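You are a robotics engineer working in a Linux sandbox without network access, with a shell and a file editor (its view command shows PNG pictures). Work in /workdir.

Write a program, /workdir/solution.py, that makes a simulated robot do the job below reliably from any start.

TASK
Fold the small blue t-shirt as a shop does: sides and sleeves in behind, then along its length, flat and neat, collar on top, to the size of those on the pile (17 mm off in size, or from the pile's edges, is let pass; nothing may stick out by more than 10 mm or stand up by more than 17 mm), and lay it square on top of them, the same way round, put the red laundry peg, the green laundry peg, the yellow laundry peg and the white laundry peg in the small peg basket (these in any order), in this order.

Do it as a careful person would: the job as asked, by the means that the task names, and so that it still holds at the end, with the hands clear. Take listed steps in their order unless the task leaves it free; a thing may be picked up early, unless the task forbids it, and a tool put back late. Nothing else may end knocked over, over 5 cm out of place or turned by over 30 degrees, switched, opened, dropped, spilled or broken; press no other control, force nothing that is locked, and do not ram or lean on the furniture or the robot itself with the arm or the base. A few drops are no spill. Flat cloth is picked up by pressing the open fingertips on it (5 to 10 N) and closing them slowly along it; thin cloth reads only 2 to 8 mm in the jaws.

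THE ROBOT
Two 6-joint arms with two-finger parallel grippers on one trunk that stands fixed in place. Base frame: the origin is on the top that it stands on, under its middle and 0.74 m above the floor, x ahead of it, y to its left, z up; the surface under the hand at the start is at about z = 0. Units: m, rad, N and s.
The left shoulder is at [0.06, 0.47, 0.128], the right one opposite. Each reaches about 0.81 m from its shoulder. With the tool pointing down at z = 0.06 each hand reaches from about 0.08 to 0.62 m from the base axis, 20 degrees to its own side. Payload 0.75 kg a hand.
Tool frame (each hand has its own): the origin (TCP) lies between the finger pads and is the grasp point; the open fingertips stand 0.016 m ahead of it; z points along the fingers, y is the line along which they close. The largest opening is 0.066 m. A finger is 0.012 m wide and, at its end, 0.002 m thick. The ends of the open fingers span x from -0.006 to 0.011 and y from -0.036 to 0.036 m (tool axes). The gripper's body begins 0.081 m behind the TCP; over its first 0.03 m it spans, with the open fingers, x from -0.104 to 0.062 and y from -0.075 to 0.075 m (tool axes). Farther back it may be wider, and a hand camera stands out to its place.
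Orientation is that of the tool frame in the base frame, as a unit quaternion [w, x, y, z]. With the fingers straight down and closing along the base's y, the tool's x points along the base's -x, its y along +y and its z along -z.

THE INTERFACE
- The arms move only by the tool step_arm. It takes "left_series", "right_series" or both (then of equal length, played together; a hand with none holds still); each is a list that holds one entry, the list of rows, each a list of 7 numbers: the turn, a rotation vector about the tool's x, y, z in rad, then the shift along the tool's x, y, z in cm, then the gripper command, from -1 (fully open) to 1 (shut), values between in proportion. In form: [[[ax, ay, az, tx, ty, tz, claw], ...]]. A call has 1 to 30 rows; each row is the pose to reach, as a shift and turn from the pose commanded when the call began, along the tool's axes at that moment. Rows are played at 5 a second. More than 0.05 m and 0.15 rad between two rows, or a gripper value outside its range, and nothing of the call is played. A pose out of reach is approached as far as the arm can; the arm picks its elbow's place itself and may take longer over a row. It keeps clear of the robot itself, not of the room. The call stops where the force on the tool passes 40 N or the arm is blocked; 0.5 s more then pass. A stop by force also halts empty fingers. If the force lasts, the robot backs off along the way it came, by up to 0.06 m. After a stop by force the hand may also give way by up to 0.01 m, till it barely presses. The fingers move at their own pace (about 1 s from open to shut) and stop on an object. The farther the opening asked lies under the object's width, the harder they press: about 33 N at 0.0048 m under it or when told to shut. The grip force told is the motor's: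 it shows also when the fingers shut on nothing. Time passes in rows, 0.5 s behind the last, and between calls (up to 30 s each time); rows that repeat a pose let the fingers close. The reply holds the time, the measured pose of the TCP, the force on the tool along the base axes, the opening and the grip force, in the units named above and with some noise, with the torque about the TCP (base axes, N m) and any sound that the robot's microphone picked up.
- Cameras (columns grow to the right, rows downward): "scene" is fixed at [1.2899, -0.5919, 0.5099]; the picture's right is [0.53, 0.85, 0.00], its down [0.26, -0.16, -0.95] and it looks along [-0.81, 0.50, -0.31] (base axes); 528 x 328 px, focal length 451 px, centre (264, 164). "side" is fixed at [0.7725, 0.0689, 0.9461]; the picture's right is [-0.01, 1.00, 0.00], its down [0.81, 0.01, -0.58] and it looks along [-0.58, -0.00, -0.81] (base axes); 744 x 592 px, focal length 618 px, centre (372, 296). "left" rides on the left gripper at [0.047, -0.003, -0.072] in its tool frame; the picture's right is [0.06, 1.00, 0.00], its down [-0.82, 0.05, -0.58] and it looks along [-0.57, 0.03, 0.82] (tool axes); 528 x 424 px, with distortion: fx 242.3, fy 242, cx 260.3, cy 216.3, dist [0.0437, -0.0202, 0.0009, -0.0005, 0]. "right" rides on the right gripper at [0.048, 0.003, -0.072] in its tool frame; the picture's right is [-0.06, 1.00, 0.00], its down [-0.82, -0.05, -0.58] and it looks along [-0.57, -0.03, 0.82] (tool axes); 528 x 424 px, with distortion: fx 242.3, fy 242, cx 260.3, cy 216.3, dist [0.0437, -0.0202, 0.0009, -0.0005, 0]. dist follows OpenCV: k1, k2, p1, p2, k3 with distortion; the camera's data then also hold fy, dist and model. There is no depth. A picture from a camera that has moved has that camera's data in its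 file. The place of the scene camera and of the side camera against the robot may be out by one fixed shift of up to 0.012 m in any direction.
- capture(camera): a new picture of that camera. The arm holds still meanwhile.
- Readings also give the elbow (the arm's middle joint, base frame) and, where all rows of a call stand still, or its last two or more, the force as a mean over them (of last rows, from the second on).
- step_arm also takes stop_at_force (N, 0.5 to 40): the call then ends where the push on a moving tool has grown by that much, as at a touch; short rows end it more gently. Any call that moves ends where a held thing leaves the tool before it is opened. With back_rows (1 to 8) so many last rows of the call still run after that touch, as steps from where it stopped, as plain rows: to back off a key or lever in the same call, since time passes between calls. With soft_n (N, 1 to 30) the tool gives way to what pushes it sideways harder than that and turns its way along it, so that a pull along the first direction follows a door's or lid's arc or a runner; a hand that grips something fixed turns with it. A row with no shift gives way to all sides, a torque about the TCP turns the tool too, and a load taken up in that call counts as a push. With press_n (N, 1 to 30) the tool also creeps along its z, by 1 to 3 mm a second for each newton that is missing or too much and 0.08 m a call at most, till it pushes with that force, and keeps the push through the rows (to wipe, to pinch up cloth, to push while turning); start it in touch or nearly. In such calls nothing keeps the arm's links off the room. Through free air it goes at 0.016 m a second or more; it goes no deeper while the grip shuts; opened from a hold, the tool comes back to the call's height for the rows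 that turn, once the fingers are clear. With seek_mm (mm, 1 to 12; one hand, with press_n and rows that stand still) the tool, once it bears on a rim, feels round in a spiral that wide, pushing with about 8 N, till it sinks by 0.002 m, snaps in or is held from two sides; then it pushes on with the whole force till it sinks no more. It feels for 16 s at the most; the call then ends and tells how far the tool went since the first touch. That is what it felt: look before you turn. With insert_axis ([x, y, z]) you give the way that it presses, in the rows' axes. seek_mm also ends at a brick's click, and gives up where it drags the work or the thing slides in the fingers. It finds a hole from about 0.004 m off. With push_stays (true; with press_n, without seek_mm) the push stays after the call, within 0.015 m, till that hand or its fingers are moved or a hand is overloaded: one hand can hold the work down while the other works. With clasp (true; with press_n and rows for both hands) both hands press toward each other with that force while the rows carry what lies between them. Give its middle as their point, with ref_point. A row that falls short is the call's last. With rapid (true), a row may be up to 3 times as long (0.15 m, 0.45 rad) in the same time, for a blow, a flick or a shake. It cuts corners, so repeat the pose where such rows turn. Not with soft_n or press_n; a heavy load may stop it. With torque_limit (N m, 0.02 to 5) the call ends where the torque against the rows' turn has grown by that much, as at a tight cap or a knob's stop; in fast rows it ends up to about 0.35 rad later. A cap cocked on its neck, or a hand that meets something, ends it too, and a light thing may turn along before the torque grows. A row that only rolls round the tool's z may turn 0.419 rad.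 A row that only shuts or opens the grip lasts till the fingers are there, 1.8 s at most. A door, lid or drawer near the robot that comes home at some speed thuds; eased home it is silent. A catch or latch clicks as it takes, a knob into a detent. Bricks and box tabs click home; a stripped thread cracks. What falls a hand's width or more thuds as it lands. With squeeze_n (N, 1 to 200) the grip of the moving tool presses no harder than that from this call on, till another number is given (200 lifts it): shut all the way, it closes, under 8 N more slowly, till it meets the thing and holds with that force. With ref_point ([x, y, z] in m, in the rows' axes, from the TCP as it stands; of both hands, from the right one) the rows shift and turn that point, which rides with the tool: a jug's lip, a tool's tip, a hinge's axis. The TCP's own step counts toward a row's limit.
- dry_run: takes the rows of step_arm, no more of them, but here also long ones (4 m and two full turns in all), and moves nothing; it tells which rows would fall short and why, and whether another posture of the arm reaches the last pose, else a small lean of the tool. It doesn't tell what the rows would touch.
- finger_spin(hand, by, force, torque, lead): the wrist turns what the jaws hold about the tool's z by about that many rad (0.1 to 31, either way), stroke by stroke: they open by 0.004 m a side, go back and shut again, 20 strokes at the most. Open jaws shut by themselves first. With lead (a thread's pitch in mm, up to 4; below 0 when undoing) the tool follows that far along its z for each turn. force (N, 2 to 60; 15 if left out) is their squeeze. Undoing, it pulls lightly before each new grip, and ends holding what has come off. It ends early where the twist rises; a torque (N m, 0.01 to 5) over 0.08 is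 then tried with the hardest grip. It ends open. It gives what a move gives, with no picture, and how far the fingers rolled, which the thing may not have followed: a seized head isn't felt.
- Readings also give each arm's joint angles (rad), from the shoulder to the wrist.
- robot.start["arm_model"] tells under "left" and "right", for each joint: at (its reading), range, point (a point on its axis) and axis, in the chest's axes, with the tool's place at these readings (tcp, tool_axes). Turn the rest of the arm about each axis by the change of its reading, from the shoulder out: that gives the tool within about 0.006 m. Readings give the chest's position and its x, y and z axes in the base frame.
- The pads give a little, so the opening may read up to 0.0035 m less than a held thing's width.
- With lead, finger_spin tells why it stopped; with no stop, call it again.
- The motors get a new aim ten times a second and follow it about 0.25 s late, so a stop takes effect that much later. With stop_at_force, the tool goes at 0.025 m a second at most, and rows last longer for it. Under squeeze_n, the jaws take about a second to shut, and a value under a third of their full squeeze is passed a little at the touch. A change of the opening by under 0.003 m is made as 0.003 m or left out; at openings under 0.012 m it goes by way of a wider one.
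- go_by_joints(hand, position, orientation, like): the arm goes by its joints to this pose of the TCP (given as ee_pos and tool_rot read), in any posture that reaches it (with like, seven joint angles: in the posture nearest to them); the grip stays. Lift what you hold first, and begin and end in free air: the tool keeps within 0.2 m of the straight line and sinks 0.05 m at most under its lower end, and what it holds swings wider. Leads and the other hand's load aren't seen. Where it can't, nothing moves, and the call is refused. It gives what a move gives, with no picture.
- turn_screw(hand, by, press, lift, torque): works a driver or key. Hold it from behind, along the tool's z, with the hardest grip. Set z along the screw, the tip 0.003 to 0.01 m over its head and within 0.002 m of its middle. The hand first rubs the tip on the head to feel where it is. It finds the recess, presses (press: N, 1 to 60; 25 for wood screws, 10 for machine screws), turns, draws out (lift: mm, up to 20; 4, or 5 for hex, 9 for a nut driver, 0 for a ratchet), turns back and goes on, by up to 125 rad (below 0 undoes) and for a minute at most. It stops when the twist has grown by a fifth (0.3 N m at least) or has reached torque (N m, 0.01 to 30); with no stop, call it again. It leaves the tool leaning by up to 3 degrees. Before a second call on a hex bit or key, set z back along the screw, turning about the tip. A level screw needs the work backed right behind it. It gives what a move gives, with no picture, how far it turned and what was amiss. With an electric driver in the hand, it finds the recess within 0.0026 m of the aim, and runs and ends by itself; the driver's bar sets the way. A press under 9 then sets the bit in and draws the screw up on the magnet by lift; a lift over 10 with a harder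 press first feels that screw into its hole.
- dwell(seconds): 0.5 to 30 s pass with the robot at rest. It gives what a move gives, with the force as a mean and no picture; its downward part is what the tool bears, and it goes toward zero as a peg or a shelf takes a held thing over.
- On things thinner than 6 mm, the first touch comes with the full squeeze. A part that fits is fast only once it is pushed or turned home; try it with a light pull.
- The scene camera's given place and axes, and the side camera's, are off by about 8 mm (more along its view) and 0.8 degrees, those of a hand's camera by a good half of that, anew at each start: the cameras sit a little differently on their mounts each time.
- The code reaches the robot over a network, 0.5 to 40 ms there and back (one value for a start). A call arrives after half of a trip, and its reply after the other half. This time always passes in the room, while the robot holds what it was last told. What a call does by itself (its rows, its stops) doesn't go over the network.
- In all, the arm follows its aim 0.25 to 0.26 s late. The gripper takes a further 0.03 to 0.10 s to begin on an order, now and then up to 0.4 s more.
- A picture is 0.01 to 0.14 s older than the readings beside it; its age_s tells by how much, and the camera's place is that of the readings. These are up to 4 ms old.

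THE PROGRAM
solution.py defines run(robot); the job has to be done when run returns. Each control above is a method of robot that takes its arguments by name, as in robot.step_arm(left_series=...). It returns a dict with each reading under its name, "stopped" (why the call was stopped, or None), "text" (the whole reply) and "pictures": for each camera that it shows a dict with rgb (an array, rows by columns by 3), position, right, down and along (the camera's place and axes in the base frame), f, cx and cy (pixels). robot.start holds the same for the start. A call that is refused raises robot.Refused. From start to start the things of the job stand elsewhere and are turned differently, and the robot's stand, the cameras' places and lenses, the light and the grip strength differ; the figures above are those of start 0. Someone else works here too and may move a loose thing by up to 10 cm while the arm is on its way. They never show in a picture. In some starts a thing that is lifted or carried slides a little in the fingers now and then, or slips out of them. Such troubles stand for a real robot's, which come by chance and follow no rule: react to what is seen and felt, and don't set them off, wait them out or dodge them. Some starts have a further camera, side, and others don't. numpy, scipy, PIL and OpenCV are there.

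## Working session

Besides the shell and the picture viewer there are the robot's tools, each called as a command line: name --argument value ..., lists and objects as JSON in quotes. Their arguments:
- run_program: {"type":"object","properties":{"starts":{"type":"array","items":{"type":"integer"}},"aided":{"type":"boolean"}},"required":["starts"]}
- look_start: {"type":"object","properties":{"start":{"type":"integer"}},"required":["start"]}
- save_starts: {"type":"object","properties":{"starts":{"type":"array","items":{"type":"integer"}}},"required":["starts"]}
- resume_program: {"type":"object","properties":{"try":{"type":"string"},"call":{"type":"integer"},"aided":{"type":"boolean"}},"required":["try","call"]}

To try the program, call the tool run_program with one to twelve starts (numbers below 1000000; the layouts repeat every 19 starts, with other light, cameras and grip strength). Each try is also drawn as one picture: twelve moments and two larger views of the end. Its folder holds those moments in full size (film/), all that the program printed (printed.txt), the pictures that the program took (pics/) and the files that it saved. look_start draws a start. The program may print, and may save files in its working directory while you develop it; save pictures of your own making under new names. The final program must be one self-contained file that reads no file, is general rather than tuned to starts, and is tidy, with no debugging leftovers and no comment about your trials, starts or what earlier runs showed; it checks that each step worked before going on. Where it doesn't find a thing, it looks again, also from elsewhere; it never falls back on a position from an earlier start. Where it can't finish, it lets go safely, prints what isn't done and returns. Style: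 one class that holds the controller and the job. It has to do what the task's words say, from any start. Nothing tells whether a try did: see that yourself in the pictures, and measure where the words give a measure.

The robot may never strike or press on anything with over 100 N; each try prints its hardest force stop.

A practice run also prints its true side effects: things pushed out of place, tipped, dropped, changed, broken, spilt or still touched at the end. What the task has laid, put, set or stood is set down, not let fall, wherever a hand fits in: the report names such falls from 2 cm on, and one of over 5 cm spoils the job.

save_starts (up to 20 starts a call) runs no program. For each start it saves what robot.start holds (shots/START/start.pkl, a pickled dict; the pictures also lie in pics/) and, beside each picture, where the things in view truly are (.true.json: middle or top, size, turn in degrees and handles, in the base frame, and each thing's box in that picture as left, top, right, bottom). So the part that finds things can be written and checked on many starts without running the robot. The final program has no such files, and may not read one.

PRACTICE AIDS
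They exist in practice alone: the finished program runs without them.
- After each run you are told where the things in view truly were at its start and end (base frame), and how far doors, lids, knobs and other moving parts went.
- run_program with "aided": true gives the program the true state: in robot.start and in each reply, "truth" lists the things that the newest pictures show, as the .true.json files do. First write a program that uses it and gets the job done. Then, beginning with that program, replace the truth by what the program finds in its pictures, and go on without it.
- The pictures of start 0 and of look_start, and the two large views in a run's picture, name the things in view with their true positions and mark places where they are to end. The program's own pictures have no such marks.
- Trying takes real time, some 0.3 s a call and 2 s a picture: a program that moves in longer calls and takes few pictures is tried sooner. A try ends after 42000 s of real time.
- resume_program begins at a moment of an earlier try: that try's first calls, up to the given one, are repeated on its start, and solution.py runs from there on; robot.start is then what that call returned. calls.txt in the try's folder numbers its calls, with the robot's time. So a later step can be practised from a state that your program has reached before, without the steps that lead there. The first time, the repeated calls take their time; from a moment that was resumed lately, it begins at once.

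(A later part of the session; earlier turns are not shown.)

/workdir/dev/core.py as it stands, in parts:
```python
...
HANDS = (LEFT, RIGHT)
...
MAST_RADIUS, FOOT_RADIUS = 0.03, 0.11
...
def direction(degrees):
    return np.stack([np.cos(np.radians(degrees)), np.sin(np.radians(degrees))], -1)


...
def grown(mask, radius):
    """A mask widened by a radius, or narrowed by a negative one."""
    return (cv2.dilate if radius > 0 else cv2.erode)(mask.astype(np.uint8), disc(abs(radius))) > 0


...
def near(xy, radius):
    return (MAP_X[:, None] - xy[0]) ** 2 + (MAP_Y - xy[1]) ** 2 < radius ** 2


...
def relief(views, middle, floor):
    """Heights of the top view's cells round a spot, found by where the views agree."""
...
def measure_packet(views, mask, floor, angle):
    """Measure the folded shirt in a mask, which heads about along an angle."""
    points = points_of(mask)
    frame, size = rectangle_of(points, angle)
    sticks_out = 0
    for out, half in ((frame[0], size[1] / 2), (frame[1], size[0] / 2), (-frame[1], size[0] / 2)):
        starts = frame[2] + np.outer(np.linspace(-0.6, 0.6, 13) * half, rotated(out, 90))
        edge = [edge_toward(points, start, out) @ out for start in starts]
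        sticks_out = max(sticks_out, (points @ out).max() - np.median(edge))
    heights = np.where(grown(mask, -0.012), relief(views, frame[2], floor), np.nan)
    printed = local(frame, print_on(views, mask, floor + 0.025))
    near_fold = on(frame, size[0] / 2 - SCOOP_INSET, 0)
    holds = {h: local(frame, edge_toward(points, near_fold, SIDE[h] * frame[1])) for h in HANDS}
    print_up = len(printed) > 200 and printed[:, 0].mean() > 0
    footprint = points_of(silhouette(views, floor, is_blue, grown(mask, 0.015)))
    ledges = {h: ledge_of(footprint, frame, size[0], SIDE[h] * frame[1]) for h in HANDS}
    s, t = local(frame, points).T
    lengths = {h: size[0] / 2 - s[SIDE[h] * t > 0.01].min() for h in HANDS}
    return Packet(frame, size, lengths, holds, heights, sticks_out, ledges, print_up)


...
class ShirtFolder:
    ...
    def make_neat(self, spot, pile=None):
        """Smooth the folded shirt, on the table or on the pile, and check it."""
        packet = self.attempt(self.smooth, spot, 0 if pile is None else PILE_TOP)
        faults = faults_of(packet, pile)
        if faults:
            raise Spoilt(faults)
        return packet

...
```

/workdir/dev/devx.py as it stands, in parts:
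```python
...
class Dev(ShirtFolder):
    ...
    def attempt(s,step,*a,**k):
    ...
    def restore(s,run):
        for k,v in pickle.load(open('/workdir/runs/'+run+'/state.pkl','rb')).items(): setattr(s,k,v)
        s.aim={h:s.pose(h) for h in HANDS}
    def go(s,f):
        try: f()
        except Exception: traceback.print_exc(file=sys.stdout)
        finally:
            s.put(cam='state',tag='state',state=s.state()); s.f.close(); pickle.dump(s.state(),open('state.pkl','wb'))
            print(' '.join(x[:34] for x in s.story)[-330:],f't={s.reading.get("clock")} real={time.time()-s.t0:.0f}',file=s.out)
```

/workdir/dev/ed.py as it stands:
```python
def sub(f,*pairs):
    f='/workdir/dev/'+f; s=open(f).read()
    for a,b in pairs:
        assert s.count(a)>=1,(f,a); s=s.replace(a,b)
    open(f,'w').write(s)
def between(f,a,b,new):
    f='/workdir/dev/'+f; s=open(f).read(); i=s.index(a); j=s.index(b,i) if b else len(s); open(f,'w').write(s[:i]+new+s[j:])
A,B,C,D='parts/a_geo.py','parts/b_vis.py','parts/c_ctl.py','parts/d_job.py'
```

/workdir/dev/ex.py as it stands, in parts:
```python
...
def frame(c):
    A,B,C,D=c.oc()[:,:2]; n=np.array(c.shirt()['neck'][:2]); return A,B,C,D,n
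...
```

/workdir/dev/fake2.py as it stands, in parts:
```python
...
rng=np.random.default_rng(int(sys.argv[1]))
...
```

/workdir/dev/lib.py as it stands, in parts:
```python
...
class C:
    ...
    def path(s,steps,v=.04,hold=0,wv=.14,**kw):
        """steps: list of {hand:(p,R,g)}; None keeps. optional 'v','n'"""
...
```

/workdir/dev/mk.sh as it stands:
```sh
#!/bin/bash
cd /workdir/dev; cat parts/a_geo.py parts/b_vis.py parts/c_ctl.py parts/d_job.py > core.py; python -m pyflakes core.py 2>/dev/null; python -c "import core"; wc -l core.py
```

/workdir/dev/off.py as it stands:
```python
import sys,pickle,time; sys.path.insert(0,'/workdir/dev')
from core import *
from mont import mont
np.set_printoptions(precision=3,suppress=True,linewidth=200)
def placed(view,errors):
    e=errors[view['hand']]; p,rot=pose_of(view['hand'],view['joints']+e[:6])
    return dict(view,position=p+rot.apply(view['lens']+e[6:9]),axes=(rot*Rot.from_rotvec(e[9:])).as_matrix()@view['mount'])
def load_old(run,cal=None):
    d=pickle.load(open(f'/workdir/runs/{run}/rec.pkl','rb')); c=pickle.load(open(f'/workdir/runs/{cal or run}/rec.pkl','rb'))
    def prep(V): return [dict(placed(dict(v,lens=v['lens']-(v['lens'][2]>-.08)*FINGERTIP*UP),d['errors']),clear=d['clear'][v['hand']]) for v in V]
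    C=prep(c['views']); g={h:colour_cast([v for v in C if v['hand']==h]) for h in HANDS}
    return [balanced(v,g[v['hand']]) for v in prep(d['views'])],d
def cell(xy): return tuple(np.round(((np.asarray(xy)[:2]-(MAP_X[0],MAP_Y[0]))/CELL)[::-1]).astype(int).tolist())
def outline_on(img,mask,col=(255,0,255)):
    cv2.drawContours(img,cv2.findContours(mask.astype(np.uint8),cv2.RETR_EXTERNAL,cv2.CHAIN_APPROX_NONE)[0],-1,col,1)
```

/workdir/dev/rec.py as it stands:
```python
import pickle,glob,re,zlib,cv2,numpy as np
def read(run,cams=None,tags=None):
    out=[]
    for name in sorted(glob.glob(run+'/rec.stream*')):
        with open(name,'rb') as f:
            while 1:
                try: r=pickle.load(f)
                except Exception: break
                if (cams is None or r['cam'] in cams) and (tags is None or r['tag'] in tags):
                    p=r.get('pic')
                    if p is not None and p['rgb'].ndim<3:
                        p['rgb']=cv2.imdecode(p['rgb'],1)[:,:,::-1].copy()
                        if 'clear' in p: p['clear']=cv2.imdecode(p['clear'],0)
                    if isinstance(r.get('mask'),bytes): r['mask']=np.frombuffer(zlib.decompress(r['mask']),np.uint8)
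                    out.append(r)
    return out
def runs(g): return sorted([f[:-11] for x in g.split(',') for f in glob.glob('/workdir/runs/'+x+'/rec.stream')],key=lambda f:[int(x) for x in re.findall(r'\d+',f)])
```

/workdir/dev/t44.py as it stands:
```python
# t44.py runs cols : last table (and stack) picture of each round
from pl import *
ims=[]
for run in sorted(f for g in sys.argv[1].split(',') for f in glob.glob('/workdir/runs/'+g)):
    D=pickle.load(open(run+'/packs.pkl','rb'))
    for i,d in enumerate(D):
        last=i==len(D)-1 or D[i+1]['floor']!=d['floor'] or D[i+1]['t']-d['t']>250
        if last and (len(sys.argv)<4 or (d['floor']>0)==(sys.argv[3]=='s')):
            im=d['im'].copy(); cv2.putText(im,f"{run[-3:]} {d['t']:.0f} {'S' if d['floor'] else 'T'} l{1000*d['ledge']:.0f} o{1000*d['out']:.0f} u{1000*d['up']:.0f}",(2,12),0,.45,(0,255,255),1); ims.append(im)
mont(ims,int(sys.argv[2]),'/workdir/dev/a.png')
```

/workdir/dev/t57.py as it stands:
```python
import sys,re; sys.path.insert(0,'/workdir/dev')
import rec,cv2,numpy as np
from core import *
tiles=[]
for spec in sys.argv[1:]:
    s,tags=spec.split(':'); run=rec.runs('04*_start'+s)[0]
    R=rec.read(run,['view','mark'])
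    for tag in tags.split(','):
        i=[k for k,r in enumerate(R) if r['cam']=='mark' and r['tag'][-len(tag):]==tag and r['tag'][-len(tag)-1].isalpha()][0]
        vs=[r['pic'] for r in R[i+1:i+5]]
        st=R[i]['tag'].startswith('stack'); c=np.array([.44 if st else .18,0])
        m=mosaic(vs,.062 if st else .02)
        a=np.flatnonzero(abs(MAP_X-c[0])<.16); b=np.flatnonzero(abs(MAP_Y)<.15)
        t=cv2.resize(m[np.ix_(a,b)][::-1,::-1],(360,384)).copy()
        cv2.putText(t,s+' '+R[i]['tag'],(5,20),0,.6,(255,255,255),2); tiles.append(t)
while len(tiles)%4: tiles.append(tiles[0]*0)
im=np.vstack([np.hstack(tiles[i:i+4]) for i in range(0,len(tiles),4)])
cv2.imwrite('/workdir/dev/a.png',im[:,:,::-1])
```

View /workdir/dev/a.png

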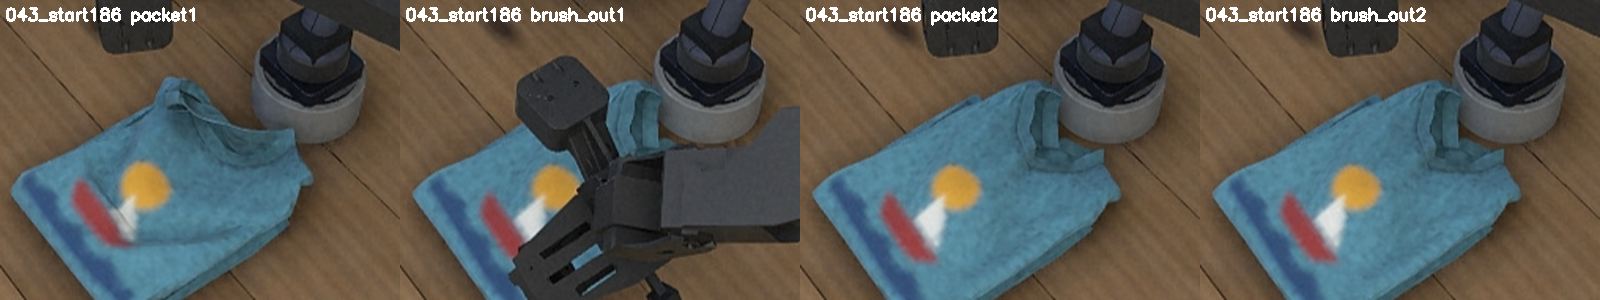

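```bash
cd /workdir/dev; python3 - <<'E'
from ed import *
sub(B,('''    heights = np.where(grown(mask, -0.012), relief(views, frame[2], floor), np.nan)
''','''    at_mast = near((0, 0), MAST_RADIUS + 0.06)
    heights = np.where(grown(mask, -0.012) & ~at_mast, relief(views, frame[2], floor), np.nan)
'''))
E
bash mk.sh; cd ..; cat > solution.py <<'E'
import sys; sys.path.insert(0,'/workdir/dev')
from devx import *
def run(robot):
    c=Dev(robot); c.restore('041_start186'); c.collar=direction(180)
    def job():
        p=c.make_neat(np.array([.18,0])); c.attempt(c.fetch_pile,p); c.attempt(c.lay_on_pile,p.frame[2]); c.make_neat(c.pile[2],c.pile); print('RESULT ok')
    c.go(job)
E
```

```text
1807 core.py
```

resume_program --try "041_start186" --call 212 --aided true

```text
start 186: the program ran to its end; ended at 572 s after 225 calls; force stops 0; side effects: ww pile was pushed out of place; picture: runs/044_start186/film.png
truly, at the start (base frame, m): small blue t-shirt middle [0.255, 0.1, 0.033], its own corners (two of the hem, then the upper outer ends) [[0.256, 0.034, 0.002], [0.272, 0.063, 0.001], [0.232, 0.171, 0.001], [0.287, 0.023, 0.001]], the middle of its top edge [0.223, 0.054, 0.031], 21% lying open; red laundry peg middle [0.206, -0.41, 0.008], turned 52.0 degrees; small peg basket top [0.111, -0.248, 0.006], turned -82.0 degrees; green laundry peg middle [0.352, -0.405, 0.008], turned 150.0 degrees; yellow laundry peg middle [0.332, -0.185, 0.008], turned 141.0 degrees; white laundry peg middle [0.344, -0.305, 0.008], turned 79.0 degrees; folded yellow t-shirt middle [0.297, 0.403, 0.031], turned 86.0 degrees; folded cream t-shirt middle [0.287, 0.404, 0.01], turned 83.0 degrees; small peg basket middle [0.111, -0.248, 0.027],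 turned 98.0 degrees
truly, at the end (base frame, m): small blue t-shirt middle [0.432, 0.021, 0.055], its own corners (two of the hem, then the upper outer ends) [[0.352, -0.019, 0.048], [0.363, 0.036, 0.049], [0.362, -0.025, 0.062], [0.462, 0.021, 0.046]], the middle of its top edge [0.311, 0.007, 0.045], 27% lying open; red laundry peg middle [0.206, -0.41, 0.008], turned 52.0 degrees; small peg basket top [-0.071, -0.225, 0.006], turned -69.0 degrees; green laundry peg middle [0.352, -0.405, 0.008], turned 150.0 degrees; yellow laundry peg middle [0.298, -0.479, 0.008], turned 90.0 degrees; white laundry peg middle [0.264, -0.473, 0.008], turned -90.0 degrees; folded yellow t-shirt middle [0.418, 0.019, 0.031], turned 92.0 degrees; folded cream t-shirt middle [0.404, 0.016, 0.01], turned 92.0 degrees
brus brus smoo fetc lay_ line smoo t=570.8 real=767
```

```bash
cd /workdir; grep -E "^(<< see|<< pile|!!|RES|ONPILE)|OOR" runs/044_start186/log.txt | cut -c1-200 | head -40; sed -i "s/rec.runs('04\*_start'+s)\[0\]/rec.runs('04*_start'+s)[-1]/" dev/t57.py; python3 dev/t57.py 186:2,3,4,5
```

```text
<< see_packet1 Pframe[165,13]@0.9 [233,171] heights[23,30,38,58,58] out2 ledges[4,80] len[235,193] True
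<< see_packet2 Pframe[165,16]@0.3 [240,171] heights[20,26,38,40,40] out2 ledges[6,8] len[238,241] True
<< see_packet3 Pframe[166,15]@0.6 [236,172] heights[20,26,32,34,36] out2 ledges[4,7] len[238,231] True
<< see_packet4 Pframe[166,15]@0.6 [236,172] heights[20,24,30,33,33] out2 ledges[3,7] len[238,230] True
<< pile frame[302,399]@-3.4 ('[297,403,31]', -4.0)
<< pile frame[297,239]@2.3 ('[295,242,31]', 2.0)
<< pile frame[418,242]@0.6 ('[415,247,31]', 0.0)
<< pile frame[418,83]@2.4 ('[416,87,31]', 2.0)
<< pile frame[419,15]@2.4 ('[418,19,31]', 2.0)
<< see_packet5 Pframe[167,15]@0.7 [237,172] heights[20,24,30,33,33] out2 ledges[3,7] len[239,231] True
ONPILE stack6 [[115,-78],[119,79],[-92,97],[-108,-74]] neck [-107,-8] top 0.075 yellow [0.418, 0.019, 0.031] 92.0 cream ('[-14,-3]', 0.0)
<< see_packet6 Pframe[422,17]@-0.3 [237,186] heights[57,63,70,74,74] out7 ledges[0,4] len[240,234] True
RESULT ok
```

```bash
cd /workdir/dev; awk 'length>120' core.py; python3 -m pyflakes core.py 2>&1 | head; timeout 500 python3 fake2.py 1 | grep -c FAIL; cd ..; cp dev/core.py solution.py; cp -r dev/parts dev/parts_045; grep -n "ledge" dev/pure.py dev/t43.py dev/t44.py
```

```text
python3.13: No module named pyflakes
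19
dev/pure.py:41:    print(n,'size',np.round(pk.size*1000).astype(int),'edges',edges(points_of(m),pile),'turn %.1f'%wrap(heading(pk.frame[0])-heading(pile[0])),'out %.0f ledge %.0f up %.0f top %.0f'%(1000*pk.sticks_out,1000*pk.ledge,1000*(np.nanmax(pk.heights)-np.nanmedian(pk.heights)),1000*np.nanmax(pk.heights)-42),faults_of(pk,pile) or 'ok',
dev/t43.py:19:            out.append(dict(t=r.t[g[0]],g=g,floor=fl,frame=pk.frame,size=pk.size,out=pk.sticks_out,ledge=pk.ledge,up=np.nanmax(pk.heights)-np.nanmedian(pk.heights),print_up=pk.print_up,im=im,points=points_of(m)))
dev/t43.py:22:        print(run[-3:],'%5.0f'%d['t'],'stack' if d['floor'] else 'table',np.round(d['size']*1000).astype(int),'out %2.0f ledge %2.0f up %2.0f'%(1000*d['out'],1000*d['ledge'],1000*d['up']),'' if d['print_up'] else 'NOPRINT',flush=True)
dev/t44.py:9:            im=d['im'].copy(); cv2.putText(im,f"{run[-3:]} {d['t']:.0f} {'S' if d['floor'] else 'T'} l{1000*d['ledge']:.0f} o{1000*d['out']:.0f} u{1000*d['up']:.0f}",(2,12),0,.45,(0,255,255),1); ims.append(im)
```

```bash
cd /workdir/dev; timeout 500 python3 fake2.py 1 | grep FAIL | head -3 | cut -c1-250; grep -n "Packet" fake2.py
```

```text
38 FAIL TypeError("Packet.__new__() missing 1 required positional argument: 'print_up'") 18
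39 FAIL TypeError("Packet.__new__() missing 1 required positional argument: 'print_up'") 18
40 FAIL TypeError("Packet.__new__() missing 1 required positional argument: 'print_up'") 18
18:        s.robot.tag='insp'; s.inspect(spot,floor+.02); s.robot.tag='lay'; return Packet(s.pile if floor else frame_of((s.ends0+.062,0),0),np.array([.229,.19]),{h:(.078,.086*SIDE[h]) for h in HANDS},np.zeros(3),0,{h:rng.uniform(0,.02)*(s.__dict__.setdefault('k',[]).append(floor) or sum(s.k)<.19) for h in HANDS},True)
```

```bash
cd /workdir/dev; python3 - <<'E'
from ed import *
sub('fake2.py',("np.array([.229,.19]),{h:(.078","np.array([.229,.19]),{h:rng.uniform(.2,.23) for h in HANDS},{h:(.078"))
sub('pure.py',('pk.ledge,','max(pk.ledges.values()),'))
sub('t43.py',('pk.ledge,','max(pk.ledges.values()),'))
E
timeout 550 python3 fake2.py 1 | cut -c1-200 | tail -20; cmp core.py ../solution.py
```

```text
lay_on_pile: the fingers do not hold all layers
lay_on_pile: the fingers do not hold all layers
lay_on_pile: the fingers do not hold all layers
lay_on_pile: the fingers do not hold all layers
lay_on_pile: the fingers do not hold all layers
lay_on_pile: the fingers do not hold all layers
lay_on_pile: the fingers do not hold all layers
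lay_on_pile: the fingers do not hold all layers
lay_on_pile: the fingers do not hold all layers
lay_on_pile: the fingers do not hold all layers
lay_on_pile: the fingers do not hold all layers
lay_on_pile: the fingers do not hold all layers
lay_on_pile: the fingers do not hold all layers
lay_on_pile: the fingers do not hold all layers
lay_on_pile: the fingers do not hold all layers
lay_on_pile: the fingers do not hold all layers
lay_on_pile: the fingers do not hold all layers
lay_on_pile: the fingers do not hold all layers
lay_on_pile: the fingers do not hold all layers
lay_on_pile: the fingers do not hold all layers
```

```bash
cd /workdir/dev; cat fake2.py | cut -c1-260; timeout 550 python3 fake2.py 1 | grep -v "all layers" | cut -c1-200 | tail -20
```

```text
import sys,pickle; sys.path.insert(0,'/workdir/dev')
from fake import *
rng=np.random.default_rng(int(sys.argv[1]))
class F(ShirtFolder):
    def __init__(s,front,pile):
        super().__init__(Robot()); s.friction={h:np.zeros(6)+1e-9 for h in HANDS}; s.sag={h:np.zeros(6) for h in HANDS}; s.log=[]; s.front=front; s.pile=pile; s.middle_y=0; s.worst=0
        s.travel({h:viewpoint(h,*STAND_BY) for h in HANDS})
    def look(s,h): return None
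    def locate_pile(s): s.robot.tag='loc'; s.inspect(s.pile[2],.033,[(.03,0),(-.03,0)])
    def push_pile(s,*a):
        s.robot.tag='push'; old=s.pile; super().push_pile(*a); d=np.linalg.norm(s.pile[2]-old[2])
        s.pile=frame_of(s.pile[2]+rng.normal(size=2)*(.003+.01*d),heading(s.pile[0])+rng.normal()*(1+8*d)); s.worst=max(s.worst,s.pile[2][0]-s.front)
        s.log.append(f"{'L' if s.aim[LEFT][0][2]<.2 else 'R'}{np.round(s.pile[2]*100).astype(int).tolist()}{heading(s.pile[0]):.0f}".replace(' ',''))
    def turn_strip(s): return frame_of((np.clip(s.front-.455,.054,.075),0),0)
    def see_middle(s,spot,across): return spot+float(__import__('os').environ.get('SW',0))*across
    def check_grip(s,*h): s.ends=s.aim[LEFT][0][0]
    def see_packet(s,spot,floor=0):
        s.robot.tag='insp'; s.inspect(spot,floor+.02); s.robot.tag='lay'; return Packet(s.pile if floor else frame_of((s.ends0+.062,0),0),np.array([.229,.19]),{h:rng.uniform(.2,.23) for h in HANDS},{h:(.078,.086*SIDE[h]) for h in HANDS},np.zeros(3),0,{h:rng.un
bad=0
for n,front,pile in pickle.load(open('piles.pkl','rb'))[:19]:
    c=F(front,pile)
    try:
        c.robot.tag='len'; c.fold_length(); c.ends0=c.ends+.008*(front>.48); pk=c.see_packet(np.array([.18,0])); c.fetch_pile(pk); c.attempt(c.lay_on_pile,pk.frame[2]); c.make_neat(c.pile[2],c.pile); c.log.append('*'); c.attempt(c.return_pile)
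    except Exception as e: print(n,'FAIL',repr(e),traceback.extract_tb(e.__traceback__)[-1].lineno)
    if len(sys.argv)>2 or np.linalg.norm(c.pile[2]-pile[2])>.03 or len(c.log)>int(__import__('os').environ.get('N',30)): print(n,'%.2f'%front,np.round(pile[2]*100).astype(int),'%.0f'%heading(pile[0]),*c.log,'miss',np.round(1000*local(pile,c.pile[2])),'|',*[f'{
```

run_program --starts '[198,199,200,201,202,203,204,205,206,207,208,209]'

```text
start 198: the program ran to its end; ended at 825 s after 629 calls; force stops 0; side effects: none; picture: runs/045_start198/film.png
truly, at the start (base frame, m): small blue t-shirt middle [0.199, 0.111, 0.033], its own corners (two of the hem, then the upper outer ends) [[0.196, 0.044, 0.002], [0.214, 0.072, 0.001], [0.181, 0.183, 0.001], [0.226, 0.032, 0.001]], the middle of its top edge [0.164, 0.066, 0.03], 21% lying open; red laundry peg middle [0.253, -0.361, 0.008], turned 163.0 degrees; small peg basket top [0.082, -0.247, 0.006], turned -100.0 degrees; green laundry peg middle [0.292, -0.22, 0.008], turned 157.0 degrees; yellow laundry peg middle [0.419, -0.056, 0.008], turned -94.0 degrees; white laundry peg middle [0.298, -0.025, 0.008], turned -98.0 degrees; folded yellow t-shirt middle [0.299, 0.395, 0.031], turned 87.0 degrees; folded cream t-shirt middle [0.289, 0.395, 0.01], turned 84.0 degrees; small peg basket middle [0.082, -0.247, 0.027], turned 80.0 degrees
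truly, at the end (base frame, m): small blue t-shirt middle [0.321, 0.409, 0.054], its own corners (two of the hem, then the upper outer ends) [[0.231, 0.341, 0.052], [0.246, 0.465, 0.05], [0.257, 0.375, 0.046], [0.303, 0.482, 0.058]], the middle of its top edge [0.205, 0.402, 0.043], 28% lying open; red laundry peg middle [0.04, -0.252, 0.014], turned -89.0 degrees; small peg basket top [0.081, -0.246, 0.006], turned -106.0 degrees; green laundry peg middle [0.064, -0.25, 0.014], turned -92.0 degrees; yellow laundry peg middle [0.089, -0.252, 0.014], turned -90.0 degrees; white laundry peg middle [0.116, -0.256, 0.014], turned 91.0 degrees; folded yellow t-shirt middle [0.307, 0.406, 0.031], turned 87.0 degrees; folded cream t-shirt middle [0.299, 0.408, 0.01], turned 86.0 degrees; small peg basket middle [0.081, -0.246, 0.027], turned 74.0 degrees

start 199: the program ran to its end; ended at 887 s after 643 calls; force stops 0; side effects: none; picture: runs/045_start199/film.png
truly, at the start (base frame, m): small blue t-shirt middle [0.337, 0.1, 0.033], its own corners (two of the hem, then the upper outer ends) [[0.356, 0.036, 0.002], [0.364, 0.068, 0.001], [0.295, 0.161, 0.001], [0.389, 0.034, 0.001]], the middle of its top edge [0.319, 0.046, 0.031], 21% lying open; red laundry peg middle [0.473, -0.392, 0.008], turned 24.0 degrees; small peg basket top [0.215, -0.223, 0.006], turned -52.0 degrees; green laundry peg middle [0.413, -0.3, 0.008], turned 178.0 degrees; yellow laundry peg middle [0.394, -0.145, 0.008], turned -72.0 degrees; white laundry peg middle [0.47, -0.069, 0.008], turned 77.0 degrees; small peg basket middle [0.215, -0.223, 0.027], turned 128.0 degrees
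truly, at the end (base frame, m): small blue t-shirt middle [0.341, 0.593, 0.054], its own corners (two of the hem, then the upper outer ends) [[0.271, 0.543, 0.051], [0.267, 0.6, 0.055], [0.279, 0.542, 0.063], [0.357, 0.594, 0.046]], the middle of its top edge [0.223, 0.565, 0.043], 28% lying open; red laundry peg middle [0.176, -0.227, 0.014], turned 88.0 degrees; small peg basket top [0.217, -0.227, 0.006], turned -34.0 degrees; green laundry peg middle [0.197, -0.237, 0.014], turned -91.0 degrees; yellow laundry peg middle [0.22, -0.232, 0.014], turned -90.0 degrees; white laundry peg middle [0.248, -0.227, 0.014], turned 91.0 degrees; small peg basket middle [0.217, -0.227, 0.027], turned 146.0 degrees; folded yellow t-shirt middle [0.333, 0.593, 0.031], turned 99.0 degrees; folded cream t-shirt middle [0.323, 0.582, 0.01], turned 98.0 degrees

start 200: the program ran to its end; ended at 1123 s after 801 calls; force stops 0; side effects: none; picture: runs/045_start200/film.png
truly, at the start (base frame, m): small blue t-shirt middle [0.313, 0.108, 0.033], its own corners (two of the hem, then the upper outer ends) [[0.311, 0.042, 0.002], [0.328, 0.07, 0.001], [0.292, 0.18, 0.001], [0.342, 0.03, 0.001]], the middle of its top edge [0.279, 0.062, 0.03], 20% lying open; red laundry peg middle [0.351, -0.359, 0.008], turned 96.0 degrees; small peg basket top [0.2, -0.183, 0.006], turned -80.0 degrees; green laundry peg middle [0.423, -0.276, 0.008], turned 152.0 degrees; yellow laundry peg middle [0.414, -0.206, 0.008], turned -173.0 degrees; white laundry peg middle [0.441, -0.11, 0.008], turned -152.0 degrees; small peg basket middle [0.2, -0.183, 0.027], turned 100.0 degrees
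truly, at the end (base frame, m): small blue t-shirt middle [0.348, 0.537, 0.054], its own corners (two of the hem, then the upper outer ends) [[0.274, 0.542, 0.049], [0.289, 0.587, 0.05], [0.282, 0.507, 0.063], [0.337, 0.519, 0.049]], the middle of its top edge [0.242, 0.586, 0.043], 28% lying open; red laundry peg middle [0.158, -0.181, 0.014], turned 90.0 degrees; small peg basket top [0.2, -0.182, 0.006], turned -71.0 degrees; green laundry peg middle [0.179, -0.18, 0.014], turned 90.0 degrees; yellow laundry peg middle [0.206, -0.183, 0.014], turned -90.0 degrees; white laundry peg middle [0.232, -0.185, 0.014], turned 90.0 degrees; folded yellow t-shirt middle [0.34, 0.541, 0.031], turned 70.0 degrees; folded cream t-shirt middle [0.335, 0.541, 0.01], turned 69.0 degrees; small peg basket middle [0.2, -0.182, 0.027], turned 109.0 degrees
spread_shirt: the fingers are empty
spread_shirt: the fingers are empty

start 201: the program ran to its end; ended at 866 s after 642 calls; force stops 0; side effects: none; picture: runs/045_start201/film.png
truly, at the start (base frame, m): small blue t-shirt middle [0.278, 0.207, 0.033], its own corners (two of the hem, then the upper outer ends) [[0.253, 0.145, 0.002], [0.279, 0.166, 0.001], [0.284, 0.281, 0.001], [0.278, 0.123, 0.001]], the middle of its top edge [0.231, 0.176, 0.03], 21% lying open; red laundry peg middle [0.431, -0.376, 0.008], turned -166.0 degrees; small peg basket top [0.16, -0.257, 0.006], turned -103.0 degrees; green laundry peg middle [0.375, -0.272, 0.008], turned -67.0 degrees; yellow laundry peg middle [0.439, -0.156, 0.008], turned -151.0 degrees; white laundry peg middle [0.319, -0.145, 0.008], turned -82.0 degrees; small peg basket middle [0.16, -0.257, 0.027], turned 77.0 degrees
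truly, at the end (base frame, m): small blue t-shirt middle [0.335, 0.465, 0.054], its own corners (two of the hem, then the upper outer ends) [[0.269, 0.431, 0.049], [0.254, 0.478, 0.051], [0.302, 0.401, 0.064], [0.353, 0.414, 0.051]], the middle of its top edge [0.212, 0.439, 0.044], 28% lying open; red laundry peg middle [0.112, -0.256, 0.014], turned -88.0 degrees; small peg basket top [0.155, -0.251, 0.006], turned -107.0 degrees; green laundry peg middle [0.139, -0.258, 0.014], turned -90.0 degrees; yellow laundry peg middle [0.162, -0.255, 0.014], turned -92.0 degrees; white laundry peg middle [0.19, -0.256, 0.014], turned 89.0 degrees; folded yellow t-shirt middle [0.324, 0.466, 0.031], turned 107.0 degrees; folded cream t-shirt middle [0.317, 0.458, 0.01], turned 104.0 degrees; small peg basket middle [0.155, -0.251, 0.027], turned 73.0 degrees

start 202: the program ran to its end; ended at 878 s after 641 calls; force stops 0; side effects: none; picture: runs/045_start202/film.png
truly, at the start (base frame, m): small blue t-shirt middle [0.258, 0.165, 0.033], its own corners (two of the hem, then the upper outer ends) [[0.25, 0.099, 0.002], [0.27, 0.126, 0.001], [0.244, 0.238, 0.001], [0.28, 0.084, 0.001]], the middle of its top edge [0.22, 0.123, 0.031], 20% lying open; red laundry peg middle [0.393, -0.415, 0.008], turned -17.0 degrees; small peg basket top [0.218, -0.185, 0.006], turned -98.0 degrees; green laundry peg middle [0.439, -0.294, 0.008], turned 53.0 degrees; yellow laundry peg middle [0.476, -0.22, 0.008], turned -164.0 degrees; white laundry peg middle [0.459, -0.026, 0.008], turned 100.0 degrees; small peg basket middle [0.218, -0.185, 0.027], turned 82.0 degrees
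truly, at the end (base frame, m): small blue t-shirt middle [0.331, 0.529, 0.053], its own corners (two of the hem, then the upper outer ends) [[0.245, 0.5, 0.051], [0.254, 0.554, 0.055], [0.269, 0.481, 0.063], [0.325, 0.566, 0.05]], the middle of its top edge [0.216, 0.521, 0.043], 27% lying open; red laundry peg middle [0.175, -0.183, 0.014], turned 89.0 degrees; small peg basket top [0.215, -0.183, 0.006], turned -105.0 degrees; green laundry peg middle [0.196, -0.182, 0.014], turned 90.0 degrees; yellow laundry peg middle [0.22, -0.183, 0.014], turned -91.0 degrees; white laundry peg middle [0.247, -0.182, 0.014], turned -90.0 degrees; folded yellow t-shirt middle [0.321, 0.532, 0.031], turned 89.0 degrees; folded cream t-shirt middle [0.312, 0.53, 0.01], turned 88.0 degrees; small peg basket middle [0.215, -0.183, 0.027], turned 75.0 degrees

start 203: the program ran to its end; ended at 904 s after 690 calls; force stops 0; side effects: none; picture: runs/045_start203/film.png
truly, at the start (base frame, m): small blue t-shirt middle [0.231, 0.169, 0.033], its own corners (two of the hem, then the upper outer ends) [[0.243, 0.104, 0.002], [0.254, 0.135, 0.001], [0.195, 0.235, 0.001], [0.276, 0.099, 0.001]], the middle of its top edge [0.207, 0.118, 0.031], 21% lying open; red laundry peg middle [0.454, -0.224, 0.008], turned -32.0 degrees; small peg basket top [0.183, -0.258, 0.006], turned -123.0 degrees; green laundry peg middle [0.37, -0.282, 0.008], turned -54.0 degrees; yellow laundry peg middle [0.351, -0.118, 0.008], turned 71.0 degrees; white laundry peg middle [0.388, -0.017, 0.008], turned -139.0 degrees; small peg basket middle [0.183, -0.258, 0.027], turned 57.0 degrees
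truly, at the end (base frame, m): small blue t-shirt middle [0.364, 0.497, 0.053], its own corners (two of the hem, then the upper outer ends) [[0.291, 0.452, 0.051], [0.283, 0.53, 0.05], [0.319, 0.438, 0.064], [0.362, 0.426, 0.05]], the middle of its top edge [0.246, 0.511, 0.043], 29% lying open; red laundry peg middle [0.14, -0.264, 0.014], turned -91.0 degrees; small peg basket top [0.181, -0.262, 0.006], turned -107.0 degrees; green laundry peg middle [0.163, -0.268, 0.014], turned 91.0 degrees; yellow laundry peg middle [0.189, -0.264, 0.014], turned 90.0 degrees; white laundry peg middle [0.214, -0.266, 0.014], turned 90.0 degrees; folded yellow t-shirt middle [0.355, 0.499, 0.031], turned 92.0 degrees; small peg basket middle [0.181, -0.262, 0.027], turned 73.0 degrees; folded cream t-shirt middle [0.339, 0.497, 0.01], turned 91.0 degrees

start 204: the program ran to its end; ended at 996 s after 727 calls; force stops 0; side effects: none; picture: runs/045_start204/film.png
truly, at the start (base frame, m): small blue t-shirt middle [0.272, 0.182, 0.033], its own corners (two of the hem, then the upper outer ends) [[0.285, 0.117, 0.002], [0.296, 0.148, 0.001], [0.235, 0.247, 0.001], [0.318, 0.113, 0.001]], the middle of its top edge [0.25, 0.13, 0.03], 21% lying open; red laundry peg middle [0.386, -0.334, 0.008], turned 48.0 degrees; small peg basket top [0.177, -0.234, 0.006], turned -63.0 degrees; green laundry peg middle [0.469, -0.187, 0.008], turned 11.0 degrees; yellow laundry peg middle [0.352, -0.23, 0.008], turned 52.0 degrees; white laundry peg middle [0.401, -0.119, 0.008], turned -167.0 degrees; folded yellow t-shirt middle [0.317, 0.581, 0.031], turned 83.0 degrees; folded cream t-shirt middle [0.307, 0.585, 0.01], turned 80.0 degrees; small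 peg basket middle [0.177, -0.234, 0.027], turned 117.0 degrees
truly, at the end (base frame, m): small blue t-shirt middle [0.333, 0.583, 0.055], its own corners (two of the hem, then the upper outer ends) [[0.251, 0.551, 0.048], [0.258, 0.633, 0.05], [0.365, 0.598, 0.051], [0.271, 0.637, 0.064]], the middle of its top edge [0.216, 0.608, 0.047], 27% lying open; red laundry peg middle [0.133, -0.225, 0.014], turned 91.0 degrees; small peg basket top [0.174, -0.23, 0.006], turned -70.0 degrees; green laundry peg middle [0.155, -0.232, 0.014], turned 91.0 degrees; yellow laundry peg middle [0.181, -0.228, 0.014], turned 89.0 degrees; white laundry peg middle [0.207, -0.233, 0.014], turned -90.0 degrees; small peg basket middle [0.174, -0.23, 0.027], turned 110.0 degrees; folded yellow t-shirt middle [0.322, 0.582, 0.031], turned 84.0 degrees; folded cream t-shirt middle [0.315, 0.589, 0.01], turned 81.0 degrees
spread_shirt: the move ended early (stopped in row 1 (right hand): the held thing left the tool; the commanded pose is now the measured one)

start 205: the program ran to its end; ended at 1090 s after 798 calls; force stops 0; side effects: none; picture: runs/045_start205/film.png
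truly, at the start (base frame, m): small blue t-shirt middle [0.255, 0.1, 0.033], its own corners (two of the hem, then the upper outer ends) [[0.256, 0.034, 0.002], [0.272, 0.063, 0.001], [0.232, 0.171, 0.001], [0.287, 0.023, 0.001]], the middle of its top edge [0.223, 0.054, 0.031], 21% lying open; red laundry peg middle [0.206, -0.41, 0.008], turned 52.0 degrees; small peg basket top [0.111, -0.248, 0.006], turned -82.0 degrees; green laundry peg middle [0.352, -0.405, 0.008], turned 150.0 degrees; yellow laundry peg middle [0.332, -0.185, 0.008], turned 141.0 degrees; white laundry peg middle [0.344, -0.305, 0.008], turned 79.0 degrees; folded yellow t-shirt middle [0.297, 0.403, 0.031], turned 86.0 degrees; folded cream t-shirt middle [0.287, 0.404, 0.01], turned 83.0 degrees; small peg basket middle [0.111, -0.248, 0.027], turned 98.0 degrees
truly, at the end (base frame, m): small blue t-shirt middle [0.313, 0.393, 0.054], its own corners (two of the hem, then the upper outer ends) [[0.225, 0.346, 0.05], [0.234, 0.432, 0.048], [0.262, 0.338, 0.062], [0.327, 0.353, 0.05]], the middle of its top edge [0.193, 0.409, 0.043], 27% lying open; red laundry peg middle [0.068, -0.249, 0.014], turned 90.0 degrees; small peg basket top [0.108, -0.246, 0.006], turned -70.0 degrees; green laundry peg middle [0.093, -0.25, 0.014], turned -90.0 degrees; yellow laundry peg middle [0.118, -0.247, 0.014], turned 90.0 degrees; white laundry peg middle [0.143, -0.248, 0.014], turned 91.0 degrees; folded yellow t-shirt middle [0.305, 0.399, 0.031], turned 87.0 degrees; folded cream t-shirt middle [0.299, 0.403, 0.01], turned 86.0 degrees; small peg basket middle [0.108, -0.246, 0.027], turned 110.0 degrees
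spread_shirt: the fingers are empty
fold_length: the move ended early (stopped in row 1 (left hand): the held thing left the tool; the commanded pose is now the measured one)
turn_strip: the folded shirt is out of reach
fold_length: the folded shirt is out of reach
fold_and_stack: the folded shirt is out of reach
smooth: the move ended early (out of reach)
smooth: the move ended early (out of reach)
lay_on_pile: the fingers do not hold all layers

start 206: the program ran to its end; ended at 901 s after 644 calls; force stops 0; side effects: none; picture: runs/045_start206/film.png
truly, at the start (base frame, m): small blue t-shirt middle [0.203, 0.155, 0.033], its own corners (two of the hem, then the upper outer ends) [[0.183, 0.091, 0.002], [0.207, 0.114, 0.001], [0.202, 0.229, 0.001], [0.21, 0.072, 0.001]], the middle of its top edge [0.158, 0.12, 0.03], 20% lying open; red laundry peg middle [0.314, -0.333, 0.008], turned 53.0 degrees; small peg basket top [0.191, -0.117, 0.006], turned -52.0 degrees; green laundry peg middle [0.404, -0.247, 0.008], turned -86.0 degrees; yellow laundry peg middle [0.474, -0.208, 0.008], turned 111.0 degrees; white laundry peg middle [0.39, -0.015, 0.008], turned -35.0 degrees; small peg basket middle [0.191, -0.117, 0.027], turned 128.0 degrees; folded yellow t-shirt middle [0.307, 0.403, 0.031], turned 75.0 degrees; folded cream t-shirt middle [0.297, 0.403, 0.01], turned 72.0 degrees
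truly, at the end (base frame, m): small blue t-shirt middle [0.318, 0.396, 0.054], its own corners (two of the hem, then the upper outer ends) [[0.232, 0.396, 0.053], [0.252, 0.449, 0.05], [0.246, 0.37, 0.064], [0.332, 0.327, 0.051]], the middle of its top edge [0.204, 0.415, 0.043], 27% lying open; red laundry peg middle [0.151, -0.135, 0.014], turned -90.0 degrees; small peg basket top [0.192, -0.13, 0.006], turned -33.0 degrees; green laundry peg middle [0.175, -0.132, 0.014], turned -90.0 degrees; yellow laundry peg middle [0.199, -0.133, 0.014], turned 91.0 degrees; white laundry peg middle [0.225, -0.132, 0.014], turned 91.0 degrees; folded yellow t-shirt middle [0.31, 0.399, 0.031], turned 76.0 degrees; folded cream t-shirt middle [0.304, 0.405, 0.01], turned 74.0 degrees; small peg basket middle [0.192, -0.13, 0.027], turned 147.0 degrees

start 207: the program ran to its end; ended at 2176 s after 1563 calls; force stops 0; side effects: none; picture: runs/045_start207/film.png
truly, at the start (base frame, m): small blue t-shirt middle [0.274, 0.116, 0.033], its own corners (two of the hem, then the upper outer ends) [[0.281, 0.05, 0.002], [0.295, 0.08, 0.001], [0.244, 0.184, 0.001], [0.314, 0.042, 0.001]], the middle of its top edge [0.247, 0.066, 0.03], 21% lying open; red laundry peg middle [0.403, -0.404, 0.008], turned -75.0 degrees; small peg basket top [0.182, -0.211, 0.006], turned -104.0 degrees; green laundry peg middle [0.405, -0.317, 0.008], turned -138.0 degrees; yellow laundry peg middle [0.437, -0.183, 0.008], turned -147.0 degrees; white laundry peg middle [0.232, -0.041, 0.008], turned -24.0 degrees; small peg basket middle [0.182, -0.211, 0.027], turned 76.0 degrees
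truly, at the end (base frame, m): small blue t-shirt middle [0.339, 0.594, 0.053], its own corners (two of the hem, then the upper outer ends) [[0.273, 0.53, 0.048], [0.262, 0.588, 0.047], [0.303, 0.54, 0.051], [0.288, 0.632, 0.06]], the middle of its top edge [0.223, 0.558, 0.043], 28% lying open; red laundry peg middle [0.138, -0.209, 0.014], turned 91.0 degrees; small peg basket top [0.178, -0.207, 0.006], turned -107.0 degrees; green laundry peg middle [0.159, -0.212, 0.014], turned -92.0 degrees; yellow laundry peg middle [0.184, -0.21, 0.014], turned -91.0 degrees; white laundry peg middle [0.212, -0.209, 0.014], turned -90.0 degrees; small peg basket middle [0.178, -0.207, 0.027], turned 73.0 degrees; folded yellow t-shirt middle [0.33, 0.586, 0.031], turned 106.0 degrees; folded cream t-shirt middle [0.326, 0.578, 0.01], turned 104.0 degrees
spread_shirt: the fingers are empty
fold_and_stack: it is not square on the pile
clear_pile: the move ended early (stopped in row 1 (right hand): the held thing left the tool; the commanded pose is now the measured one)
spread_shirt: the fingers are empty
spread_shirt: the move ended early (stopped in row 4 (right hand): the held thing left the tool; the commanded pose is now the measured one)
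spread_shirt: the fingers are empty
fold_and_stack: the shirt does not come flat

start 208: the program ran to its end; ended at 982 s after 740 calls; force stops 0; side effects: none; picture: runs/045_start208/film.png
truly, at the start (base frame, m): small blue t-shirt middle [0.306, 0.066, 0.033], its own corners (two of the hem, then the upper outer ends) [[0.323, 0.002, 0.002], [0.332, 0.034, 0.001], [0.265, 0.129, 0.001], [0.356, 0.0, 0.001]], the middle of its top edge [0.287, 0.013, 0.03], 21% lying open; red laundry peg middle [0.353, -0.501, 0.008], turned 73.0 degrees; small peg basket top [0.147, -0.229, 0.006], turned -125.0 degrees; green laundry peg middle [0.381, -0.283, 0.008], turned 172.0 degrees; yellow laundry peg middle [0.461, -0.333, 0.008], turned -110.0 degrees; white laundry peg middle [0.381, -0.109, 0.008], turned -6.0 degrees; folded yellow t-shirt middle [0.264, 0.312, 0.031], turned 79.0 degrees; folded cream t-shirt middle [0.254, 0.314, 0.01], turned 76.0 degrees; small peg basket middle [0.147, -0.229, 0.027], turned 55.0 degrees
truly, at the end (base frame, m): small blue t-shirt middle [0.284, 0.296, 0.054], its own corners (two of the hem, then the upper outer ends) [[0.19, 0.278, 0.056], [0.207, 0.332, 0.051], [0.212, 0.268, 0.065], [0.304, 0.287, 0.046]], the middle of its top edge [0.169, 0.298, 0.043], 27% lying open; red laundry peg middle [0.103, -0.241, 0.014], turned 93.0 degrees; small peg basket top [0.147, -0.239, 0.006], turned -107.0 degrees; green laundry peg middle [0.128, -0.248, 0.014], turned -90.0 degrees; yellow laundry peg middle [0.151, -0.242, 0.014], turned 88.0 degrees; white laundry peg middle [0.177, -0.245, 0.014], turned 89.0 degrees; folded yellow t-shirt middle [0.276, 0.3, 0.031], turned 81.0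 degrees; folded cream t-shirt middle [0.27, 0.307, 0.01], turned 80.0 degrees; small peg basket middle [0.147, -0.239, 0.027], turned 73.0 degrees

start 209: the program ran to its end; ended at 944 s after 730 calls; force stops 0; side effects: none; picture: runs/045_start209/film.png
truly, at the start (base frame, m): small blue t-shirt middle [0.311, 0.153, 0.033], its own corners (two of the hem, then the upper outer ends) [[0.331, 0.09, 0.002], [0.338, 0.123, 0.001], [0.267, 0.213, 0.001], [0.365, 0.09, 0.001]], the middle of its top edge [0.294, 0.099, 0.03], 21% lying open; red laundry peg middle [0.371, -0.389, 0.008], turned 164.0 degrees; small peg basket top [0.159, -0.218, 0.006], turned -94.0 degrees; green laundry peg middle [0.336, -0.3, 0.008], turned -18.0 degrees; yellow laundry peg middle [0.319, -0.204, 0.008], turned -151.0 degrees; white laundry peg middle [0.436, -0.054, 0.008], turned 111.0 degrees; folded yellow t-shirt middle [0.314, 0.522, 0.031], turned 93.0 degrees; folded cream t-shirt middle [0.303, 0.516, 0.01], turned 91.0 degrees; small peg basket middle [0.159, -0.218, 0.027], turned 86.0 degrees
truly, at the end (base frame, m): small blue t-shirt middle [0.328, 0.532, 0.053], its own corners (two of the hem, then the upper outer ends) [[0.248, 0.484, 0.048], [0.248, 0.566, 0.052], [0.319, 0.572, 0.056], [0.277, 0.585, 0.058]], the middle of its top edge [0.211, 0.516, 0.043], 28% lying open; red laundry peg middle [0.11, -0.223, 0.014], turned -89.0 degrees; small peg basket top [0.153, -0.22, 0.006], turned -94.0 degrees; green laundry peg middle [0.133, -0.227, 0.014], turned 92.0 degrees; yellow laundry peg middle [0.158, -0.228, 0.014], turned -90.0 degrees; white laundry peg middle [0.185, -0.224, 0.014], turned 90.0 degrees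; folded yellow t-shirt middle [0.318, 0.528, 0.031], turned 95.0 degrees; folded cream t-shirt middle [0.314, 0.522, 0.01], turned 93.0 degrees; small peg basket middle [0.153, -0.22, 0.027], turned 86.0 degrees
fold_length: the fingers are empty
stow_pegs: the basket is not in view
```

```bash
cd /workdir; cmp dev/core.py solution.py && echo same; tail -3 dev/truth.txt; grep -q '^198 ' dev/truth.txt || echo need; cat dev/pure.py; ls runs/045_start198 runs/045_start198/film
```

```text
same
183 .321 .531 89
184 .352 .502 93
185 .322 .583 83
need
# pure.py runprefix : measures the end state of unaided runs from their saved pictures; truth.txt holds the true end poses
import sys,json,glob,re,pickle,os; sys.path.insert(0,'/workdir/dev')
from off import *
import rec as REC
ref={v['hand']:v for v in [r['pic'] for r in REC.read('/workdir/runs/038_start160',('view',))][:12]}
TRUE={int(l.split()[0]):list(map(float,l.split()[1:])) for l in open('/workdir/dev/truth.txt')}
def load(f):
    d=json.load(open(f[:-3]+'json')); h=f.split('_')[-1][:-4]; axes=np.array([d[k] for k in('right','down','along')]).T
    rot=Rot.from_matrix(axes@ref[h]['mount'].T); p=np.array(d['position'])-rot.apply(ref[h]['lens'])
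    return dict({k:d[k] for k in('f','fy','cx','cy','dist')},rgb=cv2.imread(f)[:,:,::-1].copy(),hand=h,joints=joints_of(h,p,rot)[0],lens=ref[h]['lens'],mount=ref[h]['mount'])
ims=[]; size=330
for run in sorted(glob.glob('/workdir/runs/'+sys.argv[1])):
    n=int(run.split('start')[1])
    if n not in TRUE: continue
    F=sorted([f for f in glob.glob(run+'/pics/*.png') if re.search(r'/\d+_(left|right).png',f) and '/000_' not in f],key=lambda f:int(os.path.basename(f).split('_')[0]))
    num=[int(l.split()[0]) for l in open(run+'/calls.txt') if 'capture' in l]; assert len(num)==len(F)
    c=ShirtFolder.__new__(ShirtFolder); c.errors={h:np.zeros(12) for h in HANDS}; c.clear={}; c.gains={}
    if os.path.exists(run+'/cal.pkl'): c.errors,c.clear,c.gains=pickle.load(open(run+'/cal.pkl','rb'))
    else:
        V=[load(f) for f in F[:24]]
        for h in HANDS: c.clear[h]=clear_of_fingers([v for v in V if v['hand']==h]); c.gains[h]=colour_cast([c.placed(v) for v in V if v['hand']==h])
        V=[balanced(c.placed(v),c.gains[v['hand']]) for v in V]; e=np.zeros(24)
        for gate,scales in ((0.11,(40,20,10,5,3,2,2)),(0.04,(3,2,1.5,1,1,1))):
            e,_=fit_arms(V,*match_views([c.placed(v) for v in V],gate),e,scales); c.errors=dict(zip(HANDS,e.reshape(2,12)))
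        pickle.dump((c.errors,c.clear,c.gains),open(run+'/cal.pkl','wb'))
    see=lambda I:[balanced(c.placed(load(F[i])),c.gains[LEFT]) for i in I]
    G=[]
    for i,f in enumerate(F):
        if 'left' in f and i>=24:
            if G and G[-1][-1]==i-1 and num[i]-num[i-1]<=2: G[-1].append(i)
            else: G.append([i])
    G=[g for g in G if len(g)>1]
    ALL=np.ones((len(MAP_X),len(MAP_Y)),bool); aim=lambda v:(v['position']+v['axes'][:,2]*.3)
    fours=[i for i,g in enumerate(G) if len(g)==4 and np.ptp([load(F[j])['joints'][0] for j in g])>0 and abs(see(g[:1])[0]['position'][1])<.12]
    k=fours[-1]; V=see(G[k]); j=max(i for i in range(k) if len(G[i])==2); VP=see(G[j])
    pile=rectangle_of(points_of(silhouette(VP,PILE_EDGE,is_yellow,ALL&(MAP_X[:,None]>.25))),0)[0]
    m=silhouette(V,.057,is_blue,near(pile[2],.22)); pk=measure_packet(V,m,.042,0)
    def edges(P,f):
        L=local(f,P); lo,hi=np.percentile(L,[.05,99.95],axis=0); return np.round(1000*np.r_[-lo[0]-PILE_SIZE[0]/2,hi[0]-PILE_SIZE[0]/2,-lo[1]-PILE_SIZE[1]/2,hi[1]-PILE_SIZE[1]/2]).astype(int)
    x,y,a=TRUE[n]; T=frame_of((x,y),a-90); VE=see(G[-1][-2:]); me=silhouette(VE,.057,is_blue,near(T[2],.22)); fe,se=rectangle_of(points_of(me),a-90)
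    print(n,'size',np.round(pk.size*1000).astype(int),'edges',edges(points_of(m),pile),'turn %.1f'%wrap(heading(pk.frame[0])-heading(pile[0])),'out %.0f ledge %.0f up %.0f top %.0f'%(1000*pk.sticks_out,1000*max(pk.ledges.values()),1000*(np.nanmax(pk.heights)-np.nanmedian(pk.heights)),1000*np.nanmax(pk.heights)-42),faults_of(pk,pile) or 'ok',
          '| end vs true pile: size',np.round(se*1000).astype(int),'edges',edges(points_of(me),T),'turn %.1f'%wrap(heading(fe[0])-a+90),flush=True)
    tab=[i for i in fours if see(G[i][:1])[0]['position'][0]<pile[2][0]-.15] if 0 else [i for i in fours if i>j][:1]
    pickle.dump(dict(pile=pile,stack=V,table=see(G[tab[0]]),first=see(G[fours[0]]),end=VE,T=T),open(run+'/views.pkl','wb'))
    kk=size/.30; s_,t_=np.meshgrid((np.arange(size)-size/2)/kk,(np.arange(size)-size/2)/kk,indexing='ij'); P=np.dstack([on(T,s_,t_),np.full(s_.shape,.06)]).astype(np.float32)
    v=VE[0]; im=cv2.remap(v['rgb'],project(v,P),None,cv2.INTER_CUBIC)[:,:,::-1].copy()
    q=(PILE_SIZE*kk/2).astype(int); cv2.rectangle(im,(size//2-q[1],size//2-q[0]),(size//2+q[1],size//2+q[0]),(0,0,255),1); cv2.putText(im,str(n),(2,12),0,.45,(0,255,255),1); ims.append(im)
mont(ims,4,'/workdir/dev/a.png')
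runs/045_start198:
calls.txt
film
film.png
pics
printed.txt
solution.py

runs/045_start198/film:
00_0s.png
01_29s.png
02_90s.png
03_117s.png
04_148s.png
05_187s.png
06_275s.png
07_345s.png
08_426s.png
09_527s.png
10_723s.png
11_825s.png
```

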